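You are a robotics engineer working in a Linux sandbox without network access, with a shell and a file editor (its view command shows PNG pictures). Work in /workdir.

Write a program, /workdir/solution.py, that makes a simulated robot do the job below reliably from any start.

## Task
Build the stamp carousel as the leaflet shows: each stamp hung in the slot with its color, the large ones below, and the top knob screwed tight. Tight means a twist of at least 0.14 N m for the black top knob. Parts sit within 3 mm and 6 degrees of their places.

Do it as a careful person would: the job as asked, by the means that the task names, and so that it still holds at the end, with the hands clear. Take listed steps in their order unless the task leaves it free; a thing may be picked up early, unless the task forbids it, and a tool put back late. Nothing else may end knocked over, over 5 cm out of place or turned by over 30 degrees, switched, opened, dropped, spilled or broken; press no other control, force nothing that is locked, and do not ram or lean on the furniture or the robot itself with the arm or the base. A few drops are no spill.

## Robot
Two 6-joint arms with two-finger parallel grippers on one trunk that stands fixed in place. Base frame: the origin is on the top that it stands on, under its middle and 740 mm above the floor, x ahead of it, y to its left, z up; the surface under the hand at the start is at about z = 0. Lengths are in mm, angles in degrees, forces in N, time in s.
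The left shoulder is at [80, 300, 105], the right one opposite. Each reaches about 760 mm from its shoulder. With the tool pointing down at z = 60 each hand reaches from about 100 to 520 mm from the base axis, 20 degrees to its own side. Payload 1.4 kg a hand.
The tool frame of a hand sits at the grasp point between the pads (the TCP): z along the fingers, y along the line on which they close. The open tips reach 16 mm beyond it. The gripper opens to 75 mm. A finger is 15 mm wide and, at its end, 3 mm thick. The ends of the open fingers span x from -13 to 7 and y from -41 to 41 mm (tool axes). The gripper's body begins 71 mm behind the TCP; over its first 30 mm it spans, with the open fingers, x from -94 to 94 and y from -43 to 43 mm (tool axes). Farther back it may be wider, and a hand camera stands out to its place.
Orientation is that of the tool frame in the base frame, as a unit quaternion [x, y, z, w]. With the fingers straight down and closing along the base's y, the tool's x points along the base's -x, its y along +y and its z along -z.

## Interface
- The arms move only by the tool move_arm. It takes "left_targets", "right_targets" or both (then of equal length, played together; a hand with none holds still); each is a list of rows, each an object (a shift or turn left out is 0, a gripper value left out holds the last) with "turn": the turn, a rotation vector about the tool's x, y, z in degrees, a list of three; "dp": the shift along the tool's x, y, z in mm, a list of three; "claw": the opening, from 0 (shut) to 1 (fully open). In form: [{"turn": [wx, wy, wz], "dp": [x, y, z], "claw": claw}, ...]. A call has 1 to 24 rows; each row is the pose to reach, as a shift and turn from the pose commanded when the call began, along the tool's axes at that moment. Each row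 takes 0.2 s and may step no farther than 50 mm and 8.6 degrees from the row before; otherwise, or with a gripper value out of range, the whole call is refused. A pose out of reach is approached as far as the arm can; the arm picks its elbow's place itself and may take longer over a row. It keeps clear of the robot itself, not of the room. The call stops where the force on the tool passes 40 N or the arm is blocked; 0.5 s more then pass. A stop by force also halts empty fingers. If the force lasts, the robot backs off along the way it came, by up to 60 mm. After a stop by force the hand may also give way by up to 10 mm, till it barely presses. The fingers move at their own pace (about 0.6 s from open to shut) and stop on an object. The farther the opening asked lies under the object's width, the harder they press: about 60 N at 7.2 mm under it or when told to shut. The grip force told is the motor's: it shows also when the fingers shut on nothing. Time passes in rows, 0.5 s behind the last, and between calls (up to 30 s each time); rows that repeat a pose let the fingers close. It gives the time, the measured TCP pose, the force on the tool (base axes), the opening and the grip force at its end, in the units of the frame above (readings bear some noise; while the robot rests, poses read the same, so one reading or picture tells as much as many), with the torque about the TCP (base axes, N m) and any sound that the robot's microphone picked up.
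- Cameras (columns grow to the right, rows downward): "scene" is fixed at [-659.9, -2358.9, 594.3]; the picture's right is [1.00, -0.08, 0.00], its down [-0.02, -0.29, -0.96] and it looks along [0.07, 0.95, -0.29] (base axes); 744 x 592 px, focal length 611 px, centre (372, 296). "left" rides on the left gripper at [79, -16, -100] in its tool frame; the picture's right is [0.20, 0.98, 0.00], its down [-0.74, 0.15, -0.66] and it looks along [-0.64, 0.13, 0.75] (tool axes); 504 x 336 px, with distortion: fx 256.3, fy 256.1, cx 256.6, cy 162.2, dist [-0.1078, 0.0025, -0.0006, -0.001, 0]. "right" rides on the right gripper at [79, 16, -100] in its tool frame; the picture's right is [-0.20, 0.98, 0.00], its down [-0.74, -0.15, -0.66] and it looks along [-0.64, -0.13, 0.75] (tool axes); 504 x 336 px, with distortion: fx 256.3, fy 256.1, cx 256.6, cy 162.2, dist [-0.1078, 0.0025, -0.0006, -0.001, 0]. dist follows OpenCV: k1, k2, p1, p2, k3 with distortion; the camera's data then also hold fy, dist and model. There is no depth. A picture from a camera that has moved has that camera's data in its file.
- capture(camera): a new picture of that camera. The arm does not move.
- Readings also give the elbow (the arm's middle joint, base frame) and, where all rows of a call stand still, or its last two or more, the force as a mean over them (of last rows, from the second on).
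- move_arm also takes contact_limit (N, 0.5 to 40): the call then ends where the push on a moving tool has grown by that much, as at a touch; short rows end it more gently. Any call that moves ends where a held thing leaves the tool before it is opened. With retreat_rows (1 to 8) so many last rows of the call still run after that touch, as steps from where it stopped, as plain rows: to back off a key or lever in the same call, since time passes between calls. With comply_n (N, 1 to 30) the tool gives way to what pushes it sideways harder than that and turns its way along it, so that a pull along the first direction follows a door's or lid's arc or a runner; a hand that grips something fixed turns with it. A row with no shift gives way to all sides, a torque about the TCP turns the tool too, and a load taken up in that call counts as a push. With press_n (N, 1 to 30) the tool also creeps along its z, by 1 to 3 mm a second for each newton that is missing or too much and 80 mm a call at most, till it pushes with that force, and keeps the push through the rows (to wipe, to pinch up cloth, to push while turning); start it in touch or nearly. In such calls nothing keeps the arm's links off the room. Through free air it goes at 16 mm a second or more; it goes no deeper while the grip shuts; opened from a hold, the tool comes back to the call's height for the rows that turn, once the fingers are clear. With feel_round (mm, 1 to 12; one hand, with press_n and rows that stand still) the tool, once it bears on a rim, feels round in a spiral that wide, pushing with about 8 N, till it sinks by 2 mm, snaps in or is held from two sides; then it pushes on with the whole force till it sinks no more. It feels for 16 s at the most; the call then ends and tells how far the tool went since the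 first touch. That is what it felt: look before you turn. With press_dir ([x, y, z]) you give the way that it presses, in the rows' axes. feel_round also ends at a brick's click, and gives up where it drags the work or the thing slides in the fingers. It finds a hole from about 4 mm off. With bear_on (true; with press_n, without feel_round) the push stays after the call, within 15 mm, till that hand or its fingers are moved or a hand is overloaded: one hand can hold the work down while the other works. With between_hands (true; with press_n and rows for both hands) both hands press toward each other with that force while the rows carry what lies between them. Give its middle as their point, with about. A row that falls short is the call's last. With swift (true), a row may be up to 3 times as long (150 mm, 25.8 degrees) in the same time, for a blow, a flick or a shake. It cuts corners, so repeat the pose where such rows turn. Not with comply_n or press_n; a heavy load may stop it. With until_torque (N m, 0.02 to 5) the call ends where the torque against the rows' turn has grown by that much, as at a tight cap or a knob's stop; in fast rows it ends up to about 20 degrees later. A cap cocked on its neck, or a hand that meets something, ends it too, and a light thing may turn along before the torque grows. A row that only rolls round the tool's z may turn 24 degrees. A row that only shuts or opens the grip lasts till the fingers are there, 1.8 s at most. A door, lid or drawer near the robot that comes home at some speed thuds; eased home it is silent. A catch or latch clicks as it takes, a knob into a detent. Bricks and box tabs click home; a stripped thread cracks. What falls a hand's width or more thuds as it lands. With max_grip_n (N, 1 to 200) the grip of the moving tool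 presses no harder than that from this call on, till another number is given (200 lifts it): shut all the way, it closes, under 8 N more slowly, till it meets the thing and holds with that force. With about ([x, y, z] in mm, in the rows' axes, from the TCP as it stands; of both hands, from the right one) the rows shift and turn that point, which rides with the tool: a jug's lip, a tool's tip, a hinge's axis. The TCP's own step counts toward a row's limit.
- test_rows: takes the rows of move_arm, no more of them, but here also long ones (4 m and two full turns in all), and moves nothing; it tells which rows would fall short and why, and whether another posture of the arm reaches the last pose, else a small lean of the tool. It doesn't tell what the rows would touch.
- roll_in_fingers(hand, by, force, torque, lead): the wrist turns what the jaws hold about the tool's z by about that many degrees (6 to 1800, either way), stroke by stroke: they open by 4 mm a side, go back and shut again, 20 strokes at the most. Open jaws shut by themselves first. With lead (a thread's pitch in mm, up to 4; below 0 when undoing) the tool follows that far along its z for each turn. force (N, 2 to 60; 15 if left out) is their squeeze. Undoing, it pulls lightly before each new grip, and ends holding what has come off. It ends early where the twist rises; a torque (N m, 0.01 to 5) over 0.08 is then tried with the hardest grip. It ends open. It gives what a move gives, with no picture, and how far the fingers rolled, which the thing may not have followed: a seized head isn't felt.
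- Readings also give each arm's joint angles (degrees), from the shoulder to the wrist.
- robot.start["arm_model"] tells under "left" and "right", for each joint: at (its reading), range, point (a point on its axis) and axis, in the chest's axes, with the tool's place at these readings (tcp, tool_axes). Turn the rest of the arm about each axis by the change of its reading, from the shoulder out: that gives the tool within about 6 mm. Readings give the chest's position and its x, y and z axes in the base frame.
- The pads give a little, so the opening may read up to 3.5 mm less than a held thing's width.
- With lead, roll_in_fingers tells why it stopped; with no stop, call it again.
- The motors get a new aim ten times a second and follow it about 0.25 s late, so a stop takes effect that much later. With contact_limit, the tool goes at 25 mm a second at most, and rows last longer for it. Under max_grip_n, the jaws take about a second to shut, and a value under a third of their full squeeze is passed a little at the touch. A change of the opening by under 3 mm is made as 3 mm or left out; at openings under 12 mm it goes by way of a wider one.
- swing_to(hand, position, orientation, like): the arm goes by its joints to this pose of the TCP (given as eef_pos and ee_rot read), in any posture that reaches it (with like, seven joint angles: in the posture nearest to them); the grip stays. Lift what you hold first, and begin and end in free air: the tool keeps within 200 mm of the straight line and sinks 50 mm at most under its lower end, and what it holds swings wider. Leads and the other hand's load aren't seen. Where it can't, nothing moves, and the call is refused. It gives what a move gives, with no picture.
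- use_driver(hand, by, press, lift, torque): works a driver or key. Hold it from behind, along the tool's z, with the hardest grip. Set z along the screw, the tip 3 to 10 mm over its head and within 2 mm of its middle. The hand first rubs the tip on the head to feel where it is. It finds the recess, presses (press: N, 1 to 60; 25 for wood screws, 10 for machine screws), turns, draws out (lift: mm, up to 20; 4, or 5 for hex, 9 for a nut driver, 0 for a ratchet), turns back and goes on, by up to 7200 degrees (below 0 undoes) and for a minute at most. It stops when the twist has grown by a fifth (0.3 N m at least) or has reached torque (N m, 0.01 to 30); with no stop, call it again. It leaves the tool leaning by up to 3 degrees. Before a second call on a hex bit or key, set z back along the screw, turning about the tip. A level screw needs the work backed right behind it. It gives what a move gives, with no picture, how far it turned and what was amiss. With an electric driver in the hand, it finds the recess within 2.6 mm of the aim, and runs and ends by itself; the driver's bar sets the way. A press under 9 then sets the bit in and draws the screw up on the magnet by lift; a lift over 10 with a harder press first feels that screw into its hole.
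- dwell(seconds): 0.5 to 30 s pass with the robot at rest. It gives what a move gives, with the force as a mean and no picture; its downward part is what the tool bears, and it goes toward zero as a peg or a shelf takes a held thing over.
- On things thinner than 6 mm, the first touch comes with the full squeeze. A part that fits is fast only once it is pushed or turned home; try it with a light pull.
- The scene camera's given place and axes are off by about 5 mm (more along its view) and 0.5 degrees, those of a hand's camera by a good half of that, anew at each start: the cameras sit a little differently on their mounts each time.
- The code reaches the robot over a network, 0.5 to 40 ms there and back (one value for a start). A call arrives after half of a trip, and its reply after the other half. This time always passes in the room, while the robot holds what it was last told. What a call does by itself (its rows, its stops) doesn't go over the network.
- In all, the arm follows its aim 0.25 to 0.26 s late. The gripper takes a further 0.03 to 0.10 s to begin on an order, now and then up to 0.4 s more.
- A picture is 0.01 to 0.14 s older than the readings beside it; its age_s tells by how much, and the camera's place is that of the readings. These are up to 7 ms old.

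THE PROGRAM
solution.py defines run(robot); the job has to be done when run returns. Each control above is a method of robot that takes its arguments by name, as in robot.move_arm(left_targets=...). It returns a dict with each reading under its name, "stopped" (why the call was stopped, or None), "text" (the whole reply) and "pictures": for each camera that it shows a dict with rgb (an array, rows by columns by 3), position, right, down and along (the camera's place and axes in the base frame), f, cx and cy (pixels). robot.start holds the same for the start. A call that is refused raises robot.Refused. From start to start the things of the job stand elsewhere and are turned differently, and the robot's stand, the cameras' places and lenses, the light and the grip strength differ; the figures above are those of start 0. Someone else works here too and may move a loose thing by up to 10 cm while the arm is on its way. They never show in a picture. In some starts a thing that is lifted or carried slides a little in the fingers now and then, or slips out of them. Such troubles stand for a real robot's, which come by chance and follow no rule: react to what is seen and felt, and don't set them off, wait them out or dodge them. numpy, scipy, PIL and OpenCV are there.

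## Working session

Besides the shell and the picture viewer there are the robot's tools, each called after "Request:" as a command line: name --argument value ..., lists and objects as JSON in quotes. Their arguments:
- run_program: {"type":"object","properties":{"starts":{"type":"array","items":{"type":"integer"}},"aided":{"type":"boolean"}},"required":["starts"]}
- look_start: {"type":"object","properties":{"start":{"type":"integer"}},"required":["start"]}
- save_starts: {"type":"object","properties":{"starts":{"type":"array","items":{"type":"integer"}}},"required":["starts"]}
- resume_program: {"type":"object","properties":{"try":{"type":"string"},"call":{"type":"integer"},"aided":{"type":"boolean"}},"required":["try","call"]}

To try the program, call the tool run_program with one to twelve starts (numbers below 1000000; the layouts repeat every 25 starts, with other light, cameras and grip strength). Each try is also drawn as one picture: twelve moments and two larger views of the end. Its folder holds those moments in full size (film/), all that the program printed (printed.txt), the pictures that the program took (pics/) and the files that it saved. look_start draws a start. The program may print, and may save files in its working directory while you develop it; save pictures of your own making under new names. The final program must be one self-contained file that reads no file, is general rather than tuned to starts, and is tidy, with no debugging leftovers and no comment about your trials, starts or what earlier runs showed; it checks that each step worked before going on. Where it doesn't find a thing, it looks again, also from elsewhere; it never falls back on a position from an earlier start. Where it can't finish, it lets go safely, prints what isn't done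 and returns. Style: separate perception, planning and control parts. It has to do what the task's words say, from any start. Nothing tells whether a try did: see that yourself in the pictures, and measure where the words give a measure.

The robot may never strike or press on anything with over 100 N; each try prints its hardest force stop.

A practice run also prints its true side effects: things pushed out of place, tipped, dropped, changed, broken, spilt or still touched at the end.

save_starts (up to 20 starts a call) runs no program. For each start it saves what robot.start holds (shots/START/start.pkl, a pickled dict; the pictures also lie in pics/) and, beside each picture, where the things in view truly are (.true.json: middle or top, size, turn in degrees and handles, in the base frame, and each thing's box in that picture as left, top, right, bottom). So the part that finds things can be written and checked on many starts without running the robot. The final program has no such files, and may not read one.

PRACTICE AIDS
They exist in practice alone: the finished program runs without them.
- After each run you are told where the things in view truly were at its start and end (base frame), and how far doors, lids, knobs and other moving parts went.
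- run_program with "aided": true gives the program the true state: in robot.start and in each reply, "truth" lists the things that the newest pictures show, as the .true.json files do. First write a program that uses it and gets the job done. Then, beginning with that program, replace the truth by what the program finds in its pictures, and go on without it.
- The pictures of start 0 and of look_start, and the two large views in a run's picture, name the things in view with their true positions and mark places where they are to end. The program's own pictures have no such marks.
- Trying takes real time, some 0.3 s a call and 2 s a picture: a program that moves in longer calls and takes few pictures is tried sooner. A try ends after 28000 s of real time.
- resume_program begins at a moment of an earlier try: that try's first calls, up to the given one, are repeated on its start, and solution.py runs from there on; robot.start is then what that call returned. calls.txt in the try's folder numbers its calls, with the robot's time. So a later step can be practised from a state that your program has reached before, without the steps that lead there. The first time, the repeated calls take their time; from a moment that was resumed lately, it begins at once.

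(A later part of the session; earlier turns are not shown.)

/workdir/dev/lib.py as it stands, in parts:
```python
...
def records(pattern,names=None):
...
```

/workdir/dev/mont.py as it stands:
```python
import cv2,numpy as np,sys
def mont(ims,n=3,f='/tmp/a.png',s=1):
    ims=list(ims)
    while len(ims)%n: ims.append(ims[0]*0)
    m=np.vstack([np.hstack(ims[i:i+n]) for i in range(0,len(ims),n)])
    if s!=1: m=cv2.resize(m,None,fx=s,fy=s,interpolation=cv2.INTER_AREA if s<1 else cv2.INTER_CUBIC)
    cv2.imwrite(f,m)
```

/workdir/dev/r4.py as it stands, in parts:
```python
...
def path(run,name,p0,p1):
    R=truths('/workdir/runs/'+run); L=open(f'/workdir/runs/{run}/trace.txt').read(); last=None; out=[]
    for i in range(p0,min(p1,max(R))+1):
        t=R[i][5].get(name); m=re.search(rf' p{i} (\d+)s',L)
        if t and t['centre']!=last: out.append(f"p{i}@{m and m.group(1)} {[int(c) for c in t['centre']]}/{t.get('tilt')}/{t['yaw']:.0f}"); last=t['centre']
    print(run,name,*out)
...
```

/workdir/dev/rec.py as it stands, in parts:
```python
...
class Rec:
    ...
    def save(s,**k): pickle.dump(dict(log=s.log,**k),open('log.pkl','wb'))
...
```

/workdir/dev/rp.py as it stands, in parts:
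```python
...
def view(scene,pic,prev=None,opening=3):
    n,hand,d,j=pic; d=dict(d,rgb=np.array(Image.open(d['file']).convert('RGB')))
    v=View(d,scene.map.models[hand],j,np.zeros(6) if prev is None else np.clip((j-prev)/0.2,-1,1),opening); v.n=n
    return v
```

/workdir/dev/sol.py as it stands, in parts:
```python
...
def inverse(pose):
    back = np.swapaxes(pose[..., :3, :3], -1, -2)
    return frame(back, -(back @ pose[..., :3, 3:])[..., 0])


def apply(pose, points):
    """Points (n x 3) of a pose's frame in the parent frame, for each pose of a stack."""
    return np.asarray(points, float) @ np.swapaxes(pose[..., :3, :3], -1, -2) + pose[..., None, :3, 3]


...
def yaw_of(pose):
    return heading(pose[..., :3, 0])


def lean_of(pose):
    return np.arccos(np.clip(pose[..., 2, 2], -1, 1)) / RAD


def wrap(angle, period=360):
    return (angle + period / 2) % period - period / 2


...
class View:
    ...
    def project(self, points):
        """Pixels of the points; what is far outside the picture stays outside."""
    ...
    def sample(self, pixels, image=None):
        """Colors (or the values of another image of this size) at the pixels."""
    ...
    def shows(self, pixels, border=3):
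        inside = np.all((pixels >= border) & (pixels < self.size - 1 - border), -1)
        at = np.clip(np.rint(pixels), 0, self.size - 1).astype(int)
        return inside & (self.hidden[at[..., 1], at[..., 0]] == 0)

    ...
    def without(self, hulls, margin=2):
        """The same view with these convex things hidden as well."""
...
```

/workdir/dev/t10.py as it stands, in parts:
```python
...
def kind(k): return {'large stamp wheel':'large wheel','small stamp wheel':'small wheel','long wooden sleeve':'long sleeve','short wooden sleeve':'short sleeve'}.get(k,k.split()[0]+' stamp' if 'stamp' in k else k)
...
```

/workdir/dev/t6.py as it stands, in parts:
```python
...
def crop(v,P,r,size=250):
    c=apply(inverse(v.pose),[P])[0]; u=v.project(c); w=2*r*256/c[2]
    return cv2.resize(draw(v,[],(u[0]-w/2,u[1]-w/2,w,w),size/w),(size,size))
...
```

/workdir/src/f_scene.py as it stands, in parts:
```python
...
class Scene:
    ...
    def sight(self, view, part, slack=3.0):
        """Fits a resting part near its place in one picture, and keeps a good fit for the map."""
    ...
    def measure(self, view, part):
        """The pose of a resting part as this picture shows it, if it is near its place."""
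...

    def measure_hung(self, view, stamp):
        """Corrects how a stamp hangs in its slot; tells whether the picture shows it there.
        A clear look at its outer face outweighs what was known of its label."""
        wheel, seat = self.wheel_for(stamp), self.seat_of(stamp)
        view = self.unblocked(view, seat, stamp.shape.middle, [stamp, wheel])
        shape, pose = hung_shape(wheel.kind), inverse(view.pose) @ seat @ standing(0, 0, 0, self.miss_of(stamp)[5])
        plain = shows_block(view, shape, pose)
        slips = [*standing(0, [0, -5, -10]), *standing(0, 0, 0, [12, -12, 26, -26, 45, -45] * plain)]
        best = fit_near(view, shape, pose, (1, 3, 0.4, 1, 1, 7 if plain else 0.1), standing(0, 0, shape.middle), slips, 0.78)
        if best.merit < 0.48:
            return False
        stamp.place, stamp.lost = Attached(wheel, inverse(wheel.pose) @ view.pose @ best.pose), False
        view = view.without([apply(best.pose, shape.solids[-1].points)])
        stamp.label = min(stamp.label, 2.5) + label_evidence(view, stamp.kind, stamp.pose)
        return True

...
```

View /tmp/m.png

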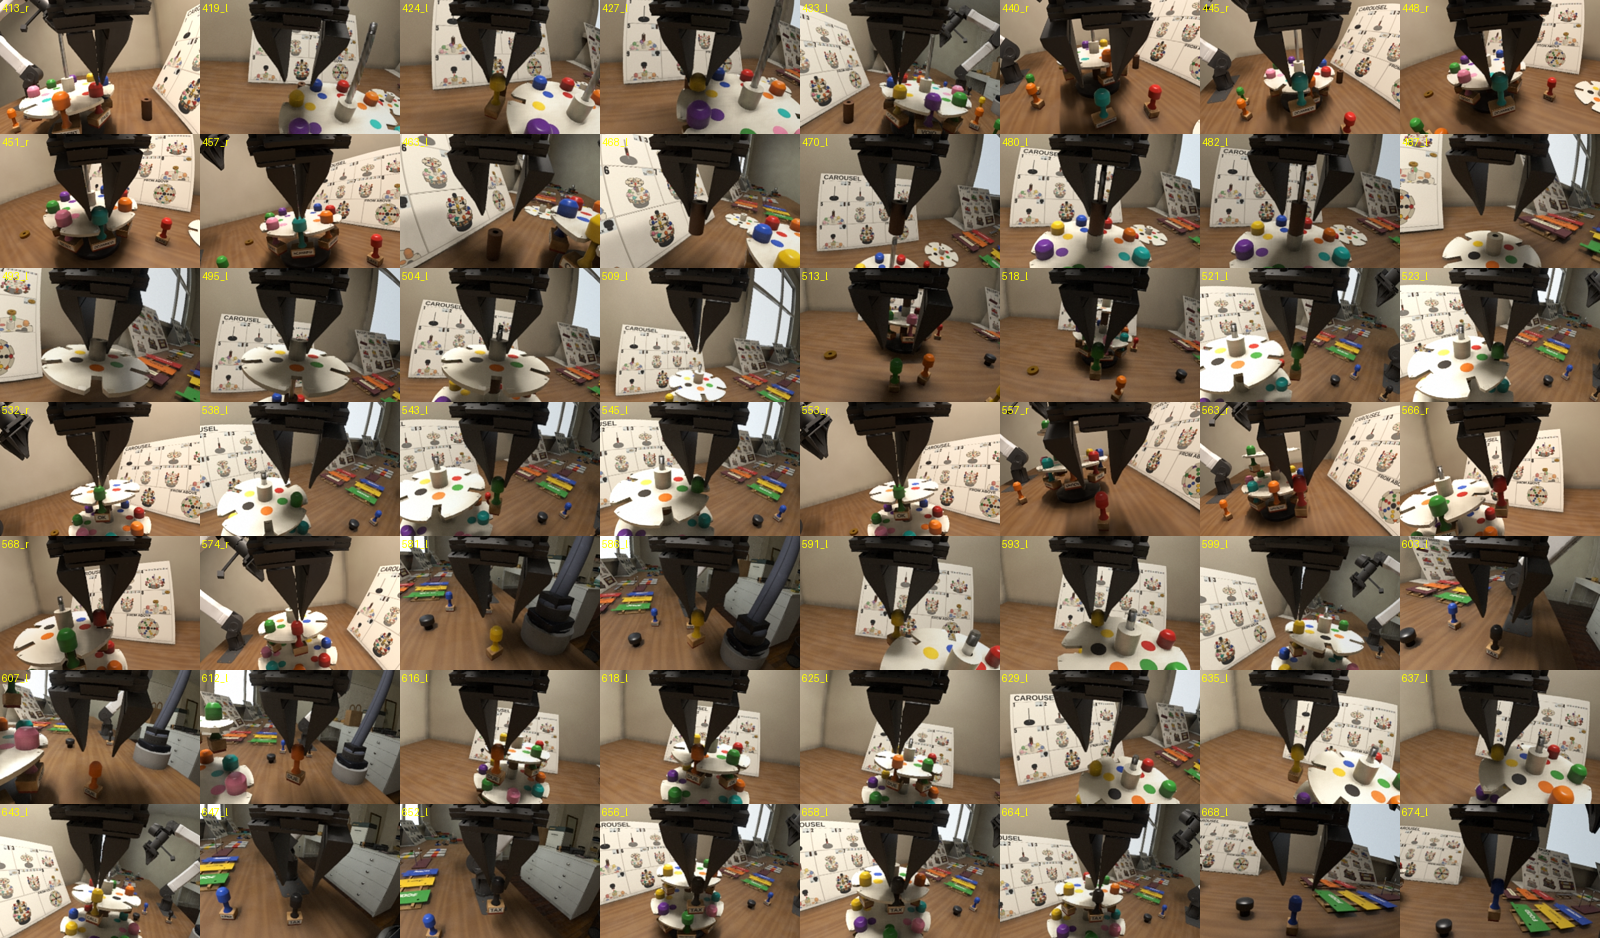

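```bash
cd /workdir; python3 - <<'EOF'
import glob,os
from PIL import Image, ImageDraw
W=Image.new('RGB',(1500,1000))
for i,(n,c) in enumerate([(448,(380,205)),(457,(445,280)),(557,(258,280)),(563,(252,255)),(566,(255,240)),(574,(245,270))]):
    im=Image.open(glob.glob(f'/workdir/runs/073_start715/pics/{n}_*.png')[0]).convert('RGB').rotate(180)
    im=im.crop((c[0]-62,c[1]-70,c[0]+63,c[1]+55)).resize((500,500),Image.BICUBIC); ImageDraw.Draw(im).text((2,2),str(n),fill=(255,255,0)); W.paste(im,(500*(i%3),500*(i//3)))
W.save('/tmp/m.png')
EOF
```

```text
(no output)
```

View /tmp/m.png

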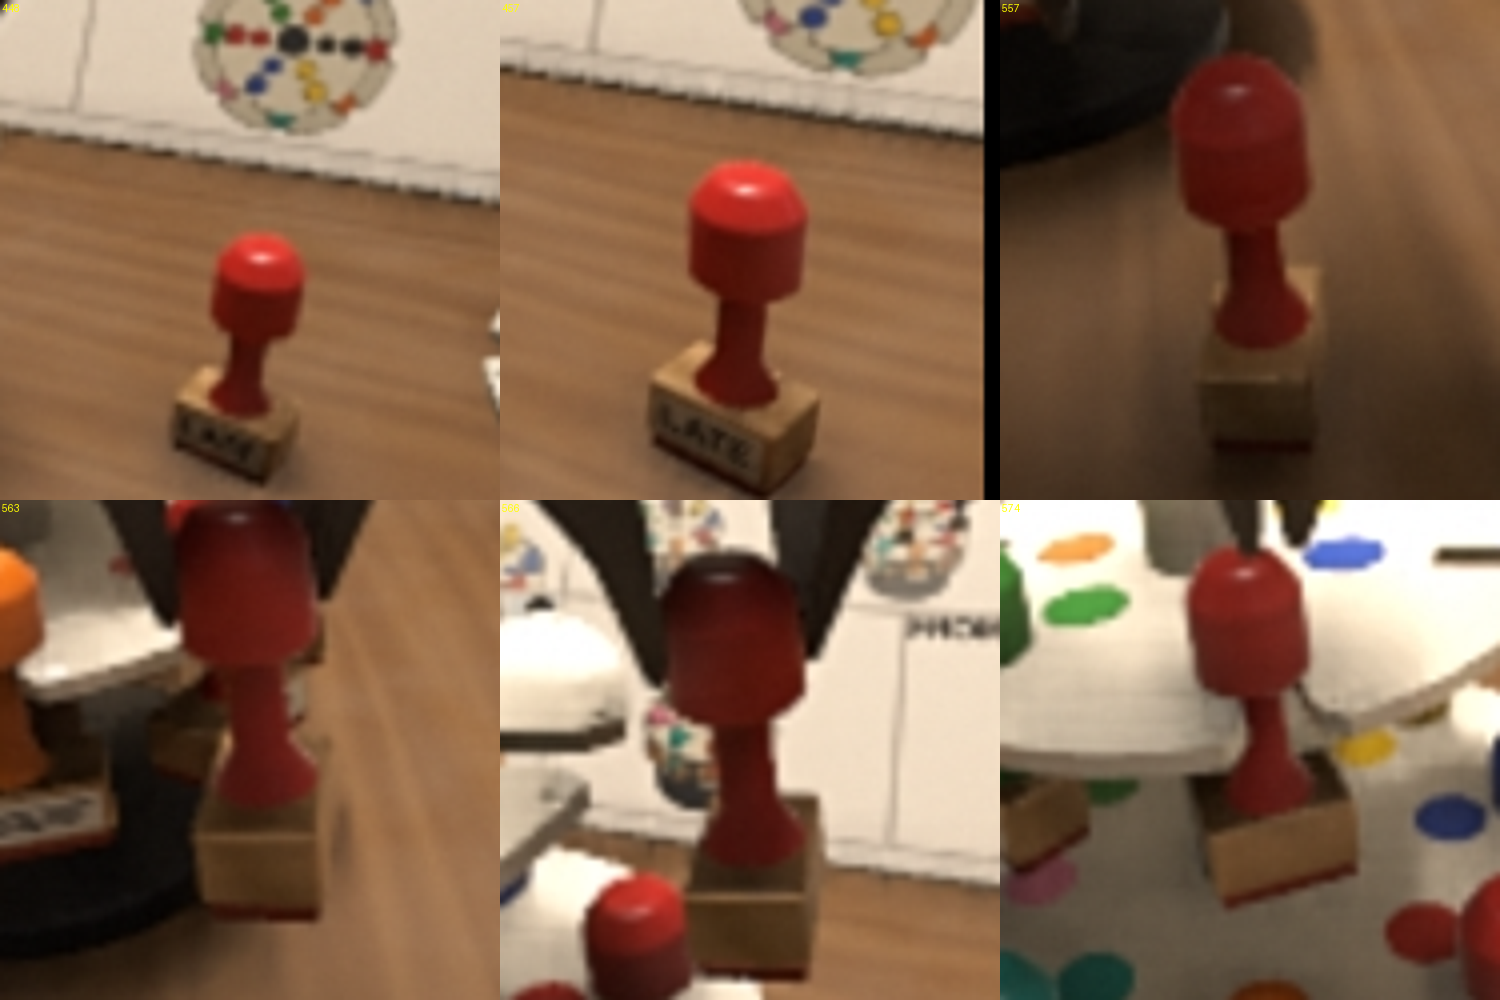

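```bash
cd /workdir; grep -l "label_evidence" dev/*.py | tr '\n' ' '; echo; ls -la runs/*/rec.pkl | awk '{print $9}' | cut -d/ -f2 | cut -d_ -f1 | uniq -c | tr '\n' ' '; echo; grep -l "rec.pkl" dev/*.py | tr '\n' ' '; echo; sed -n '/^def records/,/^def [a-z]*(/p' dev/*.py | head -40; grep -n "^STAMPS\|^RUBBER_TOP\|BLOCK_TOP" src/c_parts.py | head; sed -n 40,75p src/d_view.py; df -h /workdir | tail -1
```

```text
dev/g4.py dev/k2.py dev/r5.py dev/sol.py 
      4 025       4 026       1 027       1 028       1 029       3 032       4 034       1 036       1 037       5 038       1 039       1 040       6 041       6 042       1 043       1 044       1 045       6 046       8 047       1 049       1 050       1 051      10 053       1 054      12 055       8 056      12 058       1 059       1 060       1 061      12 062       1 063       1 064       1 065       1 066       1 067       1 068       1 069       1 070       1 071       1 072       1 074 
dev/g1.py dev/lib.py dev/sol.py dev/tail.py 
def records(pattern,names=None):
    for run in sorted(glob.glob(f'/workdir/runs/{pattern}')):
        if not os.path.exists(run+'/rec.pkl'): continue
        f=open(run+'/rec.pkl','rb')
        while True:
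            try: name,index,hand,joints,sense,opening,S,k,flag,truth=pickle.load(f)
            except EOFError: break
            if names and name not in names: continue
            for q in S.parts: q.shape=SHAPES[q.kind]
            yield dict(run=run,name=name,index=index,S=S,part=S.parts[k],flag=flag,truth=truth,view=lambda a=(run,index),b=(S.map.models[hand],joints,sense,opening):View(picture(*a),*b))
def true_of(T,p):
    n={'large wheel':'large stamp wheel','small wheel':'small stamp wheel'}.get(p.kind,str(p))
    return T.get(n) or next((t for k,t in T.items() if all(w in k for w in str(p).split())),None)
def views_of(run, models):
    f = open(run + '/views.pkl', 'rb'); out = []
    while True:
        try: index, hand, joints, sense, opening, truth = pickle.load(f)
        except EOFError: return out
        if index: pic = picture(run, index)
        else:
            import json; pic = json.load(open(f'{run}/pics/000_{hand}.json')); pic['rgb'] = cv2.imread(f'{run}/pics/000_{hand}.png')[..., ::-1]
        v = View(pic, models[hand], joints, sense, opening); v.truth, v.index = truth, index; out.append(v)
from lib import *
import kin
from fing import nominal,X6
from an7b import fkx,grav
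F,MX=pickle.load(open("/workdir/dev/fing.pkl","rb"))
CAL={'left':([0.63,-0.24,-0.2,-4.25,1.42,0],[0,.04,.04,.35,.8,0],[-.17,-.01,-.05,-.04,-.15,-.1],[-17.6,.4,1.6,0,-.18,0,0,0]),
     'right':([0.38,1.52,-.3,2.65,1.66,0],[0,.04,.03,.25,.7,0],[-.21,-.11,-.05,-.07,-.13,-.1],[13.3,1.4,-4.6,.36,-2.15,0,0,0])}
def truetool(h,r,cmd):
71:NECK, RUBBER_TOP, BLOCK_TOP, FLARE_TOP = 4.2, 3.0, 15.15, 21.0
84:    handle = [turned("handle", (7.35, BLOCK_TOP), (NECK, FLARE_TOP)),
89:        return Shape([slab("wood", 0, 0, BLOCK_TOP)] + handle, [], head_bottom + 8)
94:    return Shape([slab("rubber", 0.7, 0, RUBBER_TOP), slab("wood", 0, RUBBER_TOP, BLOCK_TOP)] + handle, label,
116:STAMPS = {"large stamp": (18.5, 10.15, 11.2, 43.7), "small stamp": (12.1, 8.1, 9.25, 37.7)}
        """Pixels of points that are given in the base frame, and their distances."""
        local = apply(inverse(self.pose), points.reshape(-1, 3)).reshape(points.shape)
        return np.where(local[..., 2:] > 20, self.project(local), -5000), np.linalg.norm(local, axis=-1)

    def sample(self, pixels, image=None):
        """Colors (or the values of another image of this size) at the pixels."""
        image = self.rgb if image is None else image
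        shape = pixels.shape[:-1] + image.shape[2:]
        count = pixels.size // 2
        grid = np.zeros((count // 512 + 1, 512, 2), np.float32)
        grid.reshape(-1, 2)[:count] = pixels.reshape(-1, 2)
        values = cv2.remap(image, grid, None, cv2.INTER_LINEAR, borderMode=cv2.BORDER_REPLICATE)
        return values.reshape((-1,) + image.shape[2:])[:count].reshape(shape)

    def shows(self, pixels, border=3):
        inside = np.all((pixels >= border) & (pixels < self.size - 1 - border), -1)
        at = np.clip(np.rint(pixels), 0, self.size - 1).astype(int)
        return inside & (self.hidden[at[..., 1], at[..., 0]] == 0)

    def cover(self, mask, points, margin=2):
        """Paints the convex hull of the points into the mask."""
        if points[:, 2].min() > 5:
            hull = cv2.convexHull(np.rint(self.project(points)).astype(np.int32))
            cv2.fillConvexPoly(mask, hull, 1)
            if margin:
                cv2.polylines(mask, [hull], True, 1, 2 * margin)

    def without(self, hulls, margin=2):
        """The same view with these convex things hidden as well."""
        other = copy.copy(self)
        other.hidden = self.hidden.copy()
        for points in hulls:
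            self.cover(other.hidden, points, margin)
        return other


/dev/vda        252G   14G   68G  17% /
```

```bash
cd /workdir; cat dev/g4.py; grep -n "def picture" -A10 dev/*.py | head -14; sed -n 1,12p dev/lib.py; sed -n 78,97p src/c_parts.py; grep -n "def shows_block" -A10 src/*.py; ./mk.sh dev; rm -f dev/UNTIL; echo 620 > dev/UNTIL
```

```text
from lib import *
ev={}
for r in records('041_start21[25]',['measure','measure_held']):
    p=r['part']; S=r['S']
    if p.kind not in STAMPS or r['flag']: continue
    t=true_of(r['truth'],p); v=r['view']()
    if r['name']=='measure':
        pose=S.measure(v,p)
        if pose is None: print('none',r['index'],p,v.model.hides(v.joints,p.centre)); continue
    else:
        S.measure_held(v,p); pose=p.pose
    if t: ev.setdefault(r['run'][-3:]+str(p),[]).append(round(float(label_evidence(v,p.kind,pose,p.shape)*(1 if abs(wrap(yaw_of(pose)-t['yaw']))<90 else -1)),1))
for k,e in ev.items(): print(k,e)
dev/lib.py:28:def picture(run,index):
dev/lib.py-29-    import json
dev/lib.py-30-    fs=[f for f in sorted(glob.glob(run+'/pics/*.png'),key=lambda f:int(f.split('/')[-1].split('_')[0])) if not f.split('/')[-1].startswith('000')]
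dev/lib.py-31-    L=open(run+'/trace.txt').read().splitlines(); last=int(L[-1].split()[1][1:]); index+=max(0,len([f for f in fs if 'scene' not in f])-last) if 'p0' in L[0] and not L[0].startswith('[0 ') else 0
dev/lib.py-32-    f=fs[index-1]; d=json.load(open(f[:-3]+'json')); d['rgb']=cv2.imread(f)[...,::-1]; return d
dev/lib.py-33-def records(pattern,names=None):
dev/lib.py-34-    for run in sorted(glob.glob(f'/workdir/runs/{pattern}')):
dev/lib.py-35-        if not os.path.exists(run+'/rec.pkl'): continue
dev/lib.py-36-        f=open(run+'/rec.pkl','rb')
dev/lib.py-37-        while True:
dev/lib.py-38-            try: name,index,hand,joints,sense,opening,S,k,flag,truth=pickle.load(f)
--
dev/rp.py:9:def pictures(run):
dev/rp.py-10-    out=[]
import glob,pickle,os,sys
import numpy as np
np.set_printoptions(precision=2,suppress=True,linewidth=170)
for _f in sorted(glob.glob('/workdir/src/[a-y]_*.py')): exec(compile(open(_f).read(),_f,'exec'))
from mont import mont
def draw(view,items,box=None,s=4,flip=True):
    im=np.clip((view.rgb[...,::-1]/255)**.8*255,0,255).astype(np.uint8)
    if box is None: x0,y0,w,h=0,0,504,336
    else: x0,y0,w,h=[int(b) for b in box]
    im=cv2.warpAffine(im,np.array([[s,0,-x0*s],[0,s,-y0*s]],float),(int(w*s),int(h*s)),flags=cv2.INTER_CUBIC)
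    for shape,pose,col in items:
        for p in outline(view,shape,pose).pixels:
    """A stamp with its label toward -y. Only close pictures tell the rubber and the label from the block."""
    def slab(paint, inset, *heights):
        return Solid(box(np.array([-1, 1]) * (half_length - 0.6 * inset), np.array([-1, 1]) * (half_width - inset),
                         heights), paint)

    top, end, face = head_bottom + 18.8, half_length - 1.65, [-half_width]
    handle = [turned("handle", (7.35, BLOCK_TOP), (NECK, FLARE_TOP)),
              turned("handle", (NECK, FLARE_TOP), (NECK, head_bottom)),
              turned("handle", (head_radius, head_bottom), (head_radius, top - 5.2),
                     (0.78 * head_radius, top - 1.7), (0.65 * head_radius, top))]
    if not close:
        return Shape([slab("wood", 0, 0, BLOCK_TOP)] + handle, [], head_bottom + 8)
    along, upward = np.linspace(1.3 - end, end - 1.3, int(half_length)), np.linspace(5.5, 11, 5)
    label = [face_mark("label", points, outward, (0, -1, 0)) for points, outward in (
        (box(along, face, [13.0]), UP), (box(along, face, [3.9]), -UP),
        (box([end], face, upward), (1, 0, 0)), (box([-end], face, upward), (-1, 0, 0)))]
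    return Shape([slab("rubber", 0.7, 0, RUBBER_TOP), slab("wood", 0, RUBBER_TOP, BLOCK_TOP)] + handle, label,
                 head_bottom + 8)


src/f_find.py:150:def shows_block(view, shape, pose):
src/f_find.py-151-    """Whether enough of a stamp's block is in sight to tell how it is turned."""
src/f_find.py-152-    return bool(np.sum(outline(view, shape, pose).paints != "handle") >= 35)
src/f_find.py-153-
src/f_find.py-154-
src/f_find.py-155-def label_evidence(view, kind, pose):
src/f_find.py-156-    """Above 0 if an upright stamp shows the label on its block's -y side or bare wood on its +y side.
src/f_find.py-157-    The label is bluer than the wood of the block's top, and its print makes it uneven."""
src/f_find.py-158-    half_length, half_width = STAMPS[kind][:2]
src/f_find.py-159-    local = inverse(view.pose) @ pose
src/f_find.py-160-    eye = inverse(local)[:3, 3]
```

```bash
cd /workdir/dev; cat > lab1.py <<'EOF'
from lib import *
import lib, time
OUT=[]; CTX={}
_le=lib.label_evidence
def hook(view,kind,pose):
    e=_le(view,kind,pose); hl,hw=STAMPS[kind][:2]; local=inverse(view.pose)@pose; eye=inverse(local)[:3,3]
    c=apply(pose,[30*UP])[0]; T=[t for k,t in CTX['truth'].items() if k.endswith('stamp') and k.split()[0]==kind.split()[0] and np.linalg.norm(np.subtract(t['centre'],c)[:2])<28 and abs(t['centre'][2]-c[2])<15]
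    if len(T)!=1 or lean_of(pose)>25 or abs(wrap(yaw_of(pose)-T[0]['yaw'],180))>25: return e
    def patch(points,above,margin):
        clear=view.without([apply(local,h) for h in SHAPES[kind].bulk if h[0,2]>above],margin); px=view.project(apply(local,points))
        return view.sample(px).astype(np.float16),clear.shows(px)
    s=np.sign(eye[1]); along=np.linspace(-1,1,41)*hl
    face,fm=patch(box(along,[s*hw],np.arange(2,16.1,1)),FLARE_TOP,0)
    top,tm=patch(box(np.linspace(-.825,.825,15)*hl,np.linspace(-.7,.7,5)*hw,[BLOCK_TOP]),RUBBER_TOP,1)
    OUT.append(dict(run=CTX['run'][-12:],index=CTX['index'],name=CTX['name'],kind=kind,word=T[0]['name'],eye=eye,f=view.focal[0],face=face.reshape(41,15,3),fm=fm.reshape(41,15),top=top,tm=tm,
        label=bool((abs(wrap(yaw_of(pose)-T[0]['yaw']))<90)==(s<0)),old=float(-s*e),yawerr=float(wrap(yaw_of(pose)-T[0]['yaw'],180)),local=local))
    return e
lib.label_evidence=hook
lib.Map.adjust=lambda *a:None
tag=sys.argv[1]; rng=np.random.default_rng(0)
for pat in sys.argv[2:]:
  for run in sorted(glob.glob('/workdir/runs/'+pat)):
    t0=time.time(); n0=len(OUT)
    try:
      for r in records(os.path.basename(run),['measure','measure_held','measure_hung']):
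        p,S=r['part'],r['S']; CTX.update(r)
        if not r['truth'] or (r['name']!='measure' and (p.kind not in STAMPS or r['flag'])): continue
        v=r['view']()
        if r['name']=='measure':
            if p.kind in STAMPS: S.measure(v,p)
            CTX['name']='review'
            for q in S.parts:
                if q.kind in STAMPS and q.resting and q is not p: S.sight(v,q)
        else: getattr(S,r['name'])(v,p)
    except Exception as ex: print('ERR',run,repr(ex)[:100])
    print(run[-12:],len(OUT)-n0,round(time.time()-t0),flush=True); pickle.dump(OUT,open(f'/tmp/lab_{tag}.pkl','wb'))
EOF
OMP_NUM_THREADS=1 nohup python3 lab1.py a '05[358]_*' '056*' '062*' '04[1267]_*' > /tmp/lab_a.log 2>&1 &
sleep 60; cat /tmp/lab_a.log
```

```text
053_start408 113 8
053_start409 99 6
053_start410 103 7
053_start411 100 5
053_start412 96 8
053_start413 110 6
053_start414 124 9
053_start415 93 7
```

Request:
run_program --starts '[715]' --aided true

```text
start 715: the program ran to its end; ended at 1234 s after 626 calls; force stops 0; side effects: none; picture: runs/075_start715/film.png
truly, at the start (base frame, mm): long wooden sleeve middle [428.0, 232.0, 33.0], turned -110.0 degrees; large stamp wheel middle [424.0, 383.0, 15.0], turned -69.0 degrees; large red stamp middle [423.0, 534.0, 32.0], turned 167.0 degrees; large blue stamp middle [180.0, 438.0, 32.0], turned -118.0 degrees; large yellow stamp middle [121.0, 129.0, 32.0], turned 168.0 degrees; large green stamp middle [283.0, 534.0, 32.0], turned 177.0 degrees; large teal stamp middle [307.0, 23.0, 32.0], turned 2.0 degrees; large orange stamp middle [470.0, 109.0, 32.0], turned -166.0 degrees; short wooden sleeve middle [484.0, 175.0, 23.0], turned 96.0 degrees; small stamp wheel middle [448.0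, -123.0, 15.0], turned 84.0 degrees; small black stamp middle [90.0, -134.0, 29.0], turned 169.0 degrees; small orange stamp middle [187.0, 110.0, 29.0], turned 141.0 degrees; small green stamp middle [170.0, 165.0, 29.0], turned -3.0 degrees; small red stamp middle [388.0, 4.0, 29.0], turned -105.0 degrees; small blue stamp middle [196.0, -169.0, 29.0], turned 168.0 degrees; small yellow stamp middle [118.0, 11.0, 29.0], turned 21.0 degrees
truly, at the end (base frame, mm): long wooden sleeve middle [335.0, 140.0, 51.0], turned -134.0 degrees; large stamp wheel middle [335.0, 140.0, 98.0], turned -40.0 degrees; large red stamp middle [388.0, 95.0, 75.0], turned 50.0 degrees; large blue stamp middle [404.0, 145.0, 75.0], turned 94.0 degrees; large yellow stamp middle [380.0, 194.0, 75.0], turned 140.0 degrees; large purple stamp middle [330.0, 209.0, 75.0], turned -175.0 degrees; large green stamp middle [282.0, 186.0, 75.0], turned -130.0 degrees; large pink stamp middle [266.0, 135.0, 75.0], turned -85.0 degrees; large teal stamp middle [290.0, 88.0, 75.0], turned -40.0 degrees; large orange stamp middle [340.0, 71.0, 75.0], turned 6.0 degrees; small stamp wheel middle [335.0, 141.0, 173.0], turned -53.0 degrees; small black stamp middle [366.0, 100.0, 153.0], turned 38.0 degrees; small orange stamp middle [386.0, 146.0, 153.0], turned 97.0 degrees; small green stamp middle [355.0, 188.0, 153.0], turned 157.0 degrees; small red stamp middle [303.0, 181.0, 153.0], turned -142.0 degrees; small blue stamp middle [284.0, 135.0, 153.0], turned -84.0 degrees
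Trying again: the small wheel is not where it was.
Trying again: the label of the small red stamp faces inward.
calls 626 pics 149 clock 1234 real 456 cpu 66
```

```bash
cd /workdir; ls; ls dev; cat /tmp/lab_a.log | tail -5; ls -la /tmp/lab_*; ps aux | grep python | head
```

```text
dev
mk.sh
pics
runs
shots
solution.py
src
start0
DROP.off
DROP.off2
EXP.oblique
EXP.stress
UNTIL
V5.pkl
__pycache__
an7.py
an7b.py
an7c.py
assured.pkl
b1.py
b2.py
b3.py
b4.py
b5.py
body.pkl
body.py
body2.pkl
body3.py
c1.py
c2.py
c3.py
c4.py
c5.py
c6.py
c7.py
c8.py
c9.py
cal6.pkl
cal6b.pkl
cam.py
drops.py
drv.py
e3.py
e4.py
e5.py
ed.py
errfit.py
ex.py
f1.py
f2.py
fing.pkl
fing.py
fing2.py
g1.py
g2.py
g3.py
g4.py
gn.py
h1.py
h10.py
h11.py
h2.py
h3.py
h4.py
h5.py
h6.py
h7.py
h8.py
h9.py
hard.pkl
k1.py
k2.py
kin.py
lab1.py
lib.py
meas.py
mm.py
mont.py
n1.py
n2.py
p1.py
p2.py
p3.py
pv.py
q1.py
r1.py
r2.py
r3.py
r4.py
r5.py
r6.py
r7.py
r8.py
r9.py
rec.py
rp.py
rp2.py
rp3.py
rp4.py
rp5.py
s1.py
slips.py
sol.py
t1.py
t10.py
t11.py
t12.py
t13.py
t14.py
t15.py
t16.py
t17.py
t18.py
t19.py
t2.py
t20.py
t21.py
t22.py
t23.py
t3.py
t4.py
t5.py
t6.py
t7.py
t8.py
t9.py
tail.py
taps.py
tr.sh
v1.py
w1.py
w10.py
w11.py
w12.py
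w2.py
w3.py
w4.py
w5.py
w6.py
w7.py
w8.py
w9.py
wheelfit.py
x1.py
y1.py
y2.py
y3.py
z1.py
z2.py
z3.py
z4.py
z5.py
046_start232 100 6
046_start236 77 6
046_start247 133 8
047_start250 166 11
047_start251 158 9
-rw-r--r-- 1 agent agent     1394 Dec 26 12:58 /tmp/lab_a.log
-rw-r--r-- 1 agent agent 46039155 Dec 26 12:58 /tmp/lab_a.pkl
agent    17243  0.0  0.0   4320  2664 ?        S    12:58   0:00 grep python
```

```bash
cd /workdir; wc -l src/*; cat dev/lab1.py; grep -n "label" src/*.py
```

```text
   120 src/a_geometry.py
   148 src/b_arm.py
   171 src/c_parts.py
   207 src/d_view.py
    87 src/e_map.py
   175 src/f_find.py
   344 src/f_scene.py
   195 src/g_space.py
   526 src/h_plan.py
   183 src/k_control.py
   422 src/l_skills.py
   218 src/m_job.py
  2796 total
from lib import *
import lib, time
OUT=[]; CTX={}
_le=lib.label_evidence
def hook(view,kind,pose):
    e=_le(view,kind,pose); hl,hw=STAMPS[kind][:2]; local=inverse(view.pose)@pose; eye=inverse(local)[:3,3]
    c=apply(pose,[30*UP])[0]; T=[t for k,t in CTX['truth'].items() if k.endswith('stamp') and k.split()[0]==kind.split()[0] and np.linalg.norm(np.subtract(t['centre'],c)[:2])<28 and abs(t['centre'][2]-c[2])<15]
    if len(T)!=1 or lean_of(pose)>25 or abs(wrap(yaw_of(pose)-T[0]['yaw'],180))>25: return e
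    def patch(points,above,margin):
        clear=view.without([apply(local,h) for h in SHAPES[kind].bulk if h[0,2]>above],margin); px=view.project(apply(local,points))
        return view.sample(px).astype(np.float16),clear.shows(px)
    s=np.sign(eye[1]); along=np.linspace(-1,1,41)*hl
    face,fm=patch(box(along,[s*hw],np.arange(2,16.1,1)),FLARE_TOP,0)
    top,tm=patch(box(np.linspace(-.825,.825,15)*hl,np.linspace(-.7,.7,5)*hw,[BLOCK_TOP]),RUBBER_TOP,1)
    OUT.append(dict(run=CTX['run'][-12:],index=CTX['index'],name=CTX['name'],kind=kind,word=T[0]['name'],eye=eye,f=view.focal[0],face=face.reshape(41,15,3),fm=fm.reshape(41,15),top=top,tm=tm,
        label=bool((abs(wrap(yaw_of(pose)-T[0]['yaw']))<90)==(s<0)),old=float(-s*e),yawerr=float(wrap(yaw_of(pose)-T[0]['yaw'],180)),local=local))
    return e
lib.label_evidence=hook
lib.Map.adjust=lambda *a:None
tag=sys.argv[1]; rng=np.random.default_rng(0)
for pat in sys.argv[2:]:
  for run in sorted(glob.glob('/workdir/runs/'+pat)):
    t0=time.time(); n0=len(OUT)
    try:
      for r in records(os.path.basename(run),['measure','measure_held','measure_hung']):
        p,S=r['part'],r['S']; CTX.update(r)
        if not r['truth'] or (r['name']!='measure' and (p.kind not in STAMPS or r['flag'])): continue
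        v=r['view']()
        if r['name']=='measure':
            if p.kind in STAMPS: S.measure(v,p)
            CTX['name']='review'
            for q in S.parts:
                if q.kind in STAMPS and q.resting and q is not p: S.sight(v,q)
        else: getattr(S,r['name'])(v,p)
    except Exception as ex: print('ERR',run,repr(ex)[:100])
    print(run[-12:],len(OUT)-n0,round(time.time()-t0),flush=True); pickle.dump(OUT,open(f'/tmp/lab_{tag}.pkl','wb'))
src/c_parts.py:78:    """A stamp with its label toward -y. Only close pictures tell the rubber and the label from the block."""
src/c_parts.py:91:    label = [face_mark("label", points, outward, (0, -1, 0)) for points, outward in (
src/c_parts.py:94:    return Shape([slab("rubber", 0.7, 0, RUBBER_TOP), slab("wood", 0, RUBBER_TOP, BLOCK_TOP)] + handle, label,
src/c_parts.py:162:    """A stamp in the frame of a wheel of this kind: in the slot at that angle, its label outward."""
src/d_view.py:88:        """Without the samples that run so close beside the edge of a label that they merge with it."""
src/d_view.py:89:        label = self.paints == "label"
src/d_view.py:90:        near = np.linalg.norm(self.pixels[:, None] - self.pixels[label], axis=2) < 2.8
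src/d_view.py:91:        return self.only(label | ~np.any(near & (abs(self.normals @ self.normals[label].T) > 0.7), 1))
src/f_find.py:155:def label_evidence(view, kind, pose):
src/f_find.py:156:    """Above 0 if an upright stamp shows the label on its block's -y side or bare wood on its +y side.
src/f_find.py:157:    The label is bluer than the wood of the block's top, and its print makes it uneven."""
src/f_scene.py:8:    """A part of the kit. label is the evidence that a stamp's label is on its -y side."""
src/f_scene.py:12:        self.color, self.dots, self.label = None, None, 0.0
src/f_scene.py:47:        """Whether a stamp was seen hanging with its label toward the post."""
src/f_scene.py:48:        return self.label < -0.5
src/f_scene.py:60:    def note_label(self, evidence):
src/f_scene.py:61:        """Adds evidence, and turns the stamp's frame round if the label is on the other side."""
src/f_scene.py:62:        self.label += evidence
src/f_scene.py:63:        if self.label < 0:
src/f_scene.py:64:            self.label, half_turn = -self.label, standing(0, 0, 0, 180)
src/f_scene.py:158:                part.note_label(label_evidence(view, part.kind, view.pose @ fit.pose))
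src/f_scene.py:260:                part.place, part.lost, part.label, part.inspected = place, False, 0.0, 0
src/f_scene.py:275:            stamp.label *= gap(pose, best.pose)[1] < 40
src/f_scene.py:304:        part.label *= gap(hold, part.place.offset)[1] < 40
src/f_scene.py:306:            part.note_label(label_evidence(view, part.kind, view.pose @ best.pose))
src/f_scene.py:322:        A clear look at its outer face outweighs what was known of its label."""
src/f_scene.py:333:        stamp.label = min(stamp.label, 2.5) + label_evidence(view, stamp.kind, stamp.pose)
src/l_skills.py:306:                    stamp.note_label(0)
src/l_skills.py:307:                    raise Trouble(f"the label of the {stamp} faces inward")
src/m_job.py:90:    def read_label(self, stamp):
src/m_job.py:130:            if part.kind in STAMPS and part.label < 0.6 and part.inspected < 3:
src/m_job.py:131:                return self.read_label(part)
```

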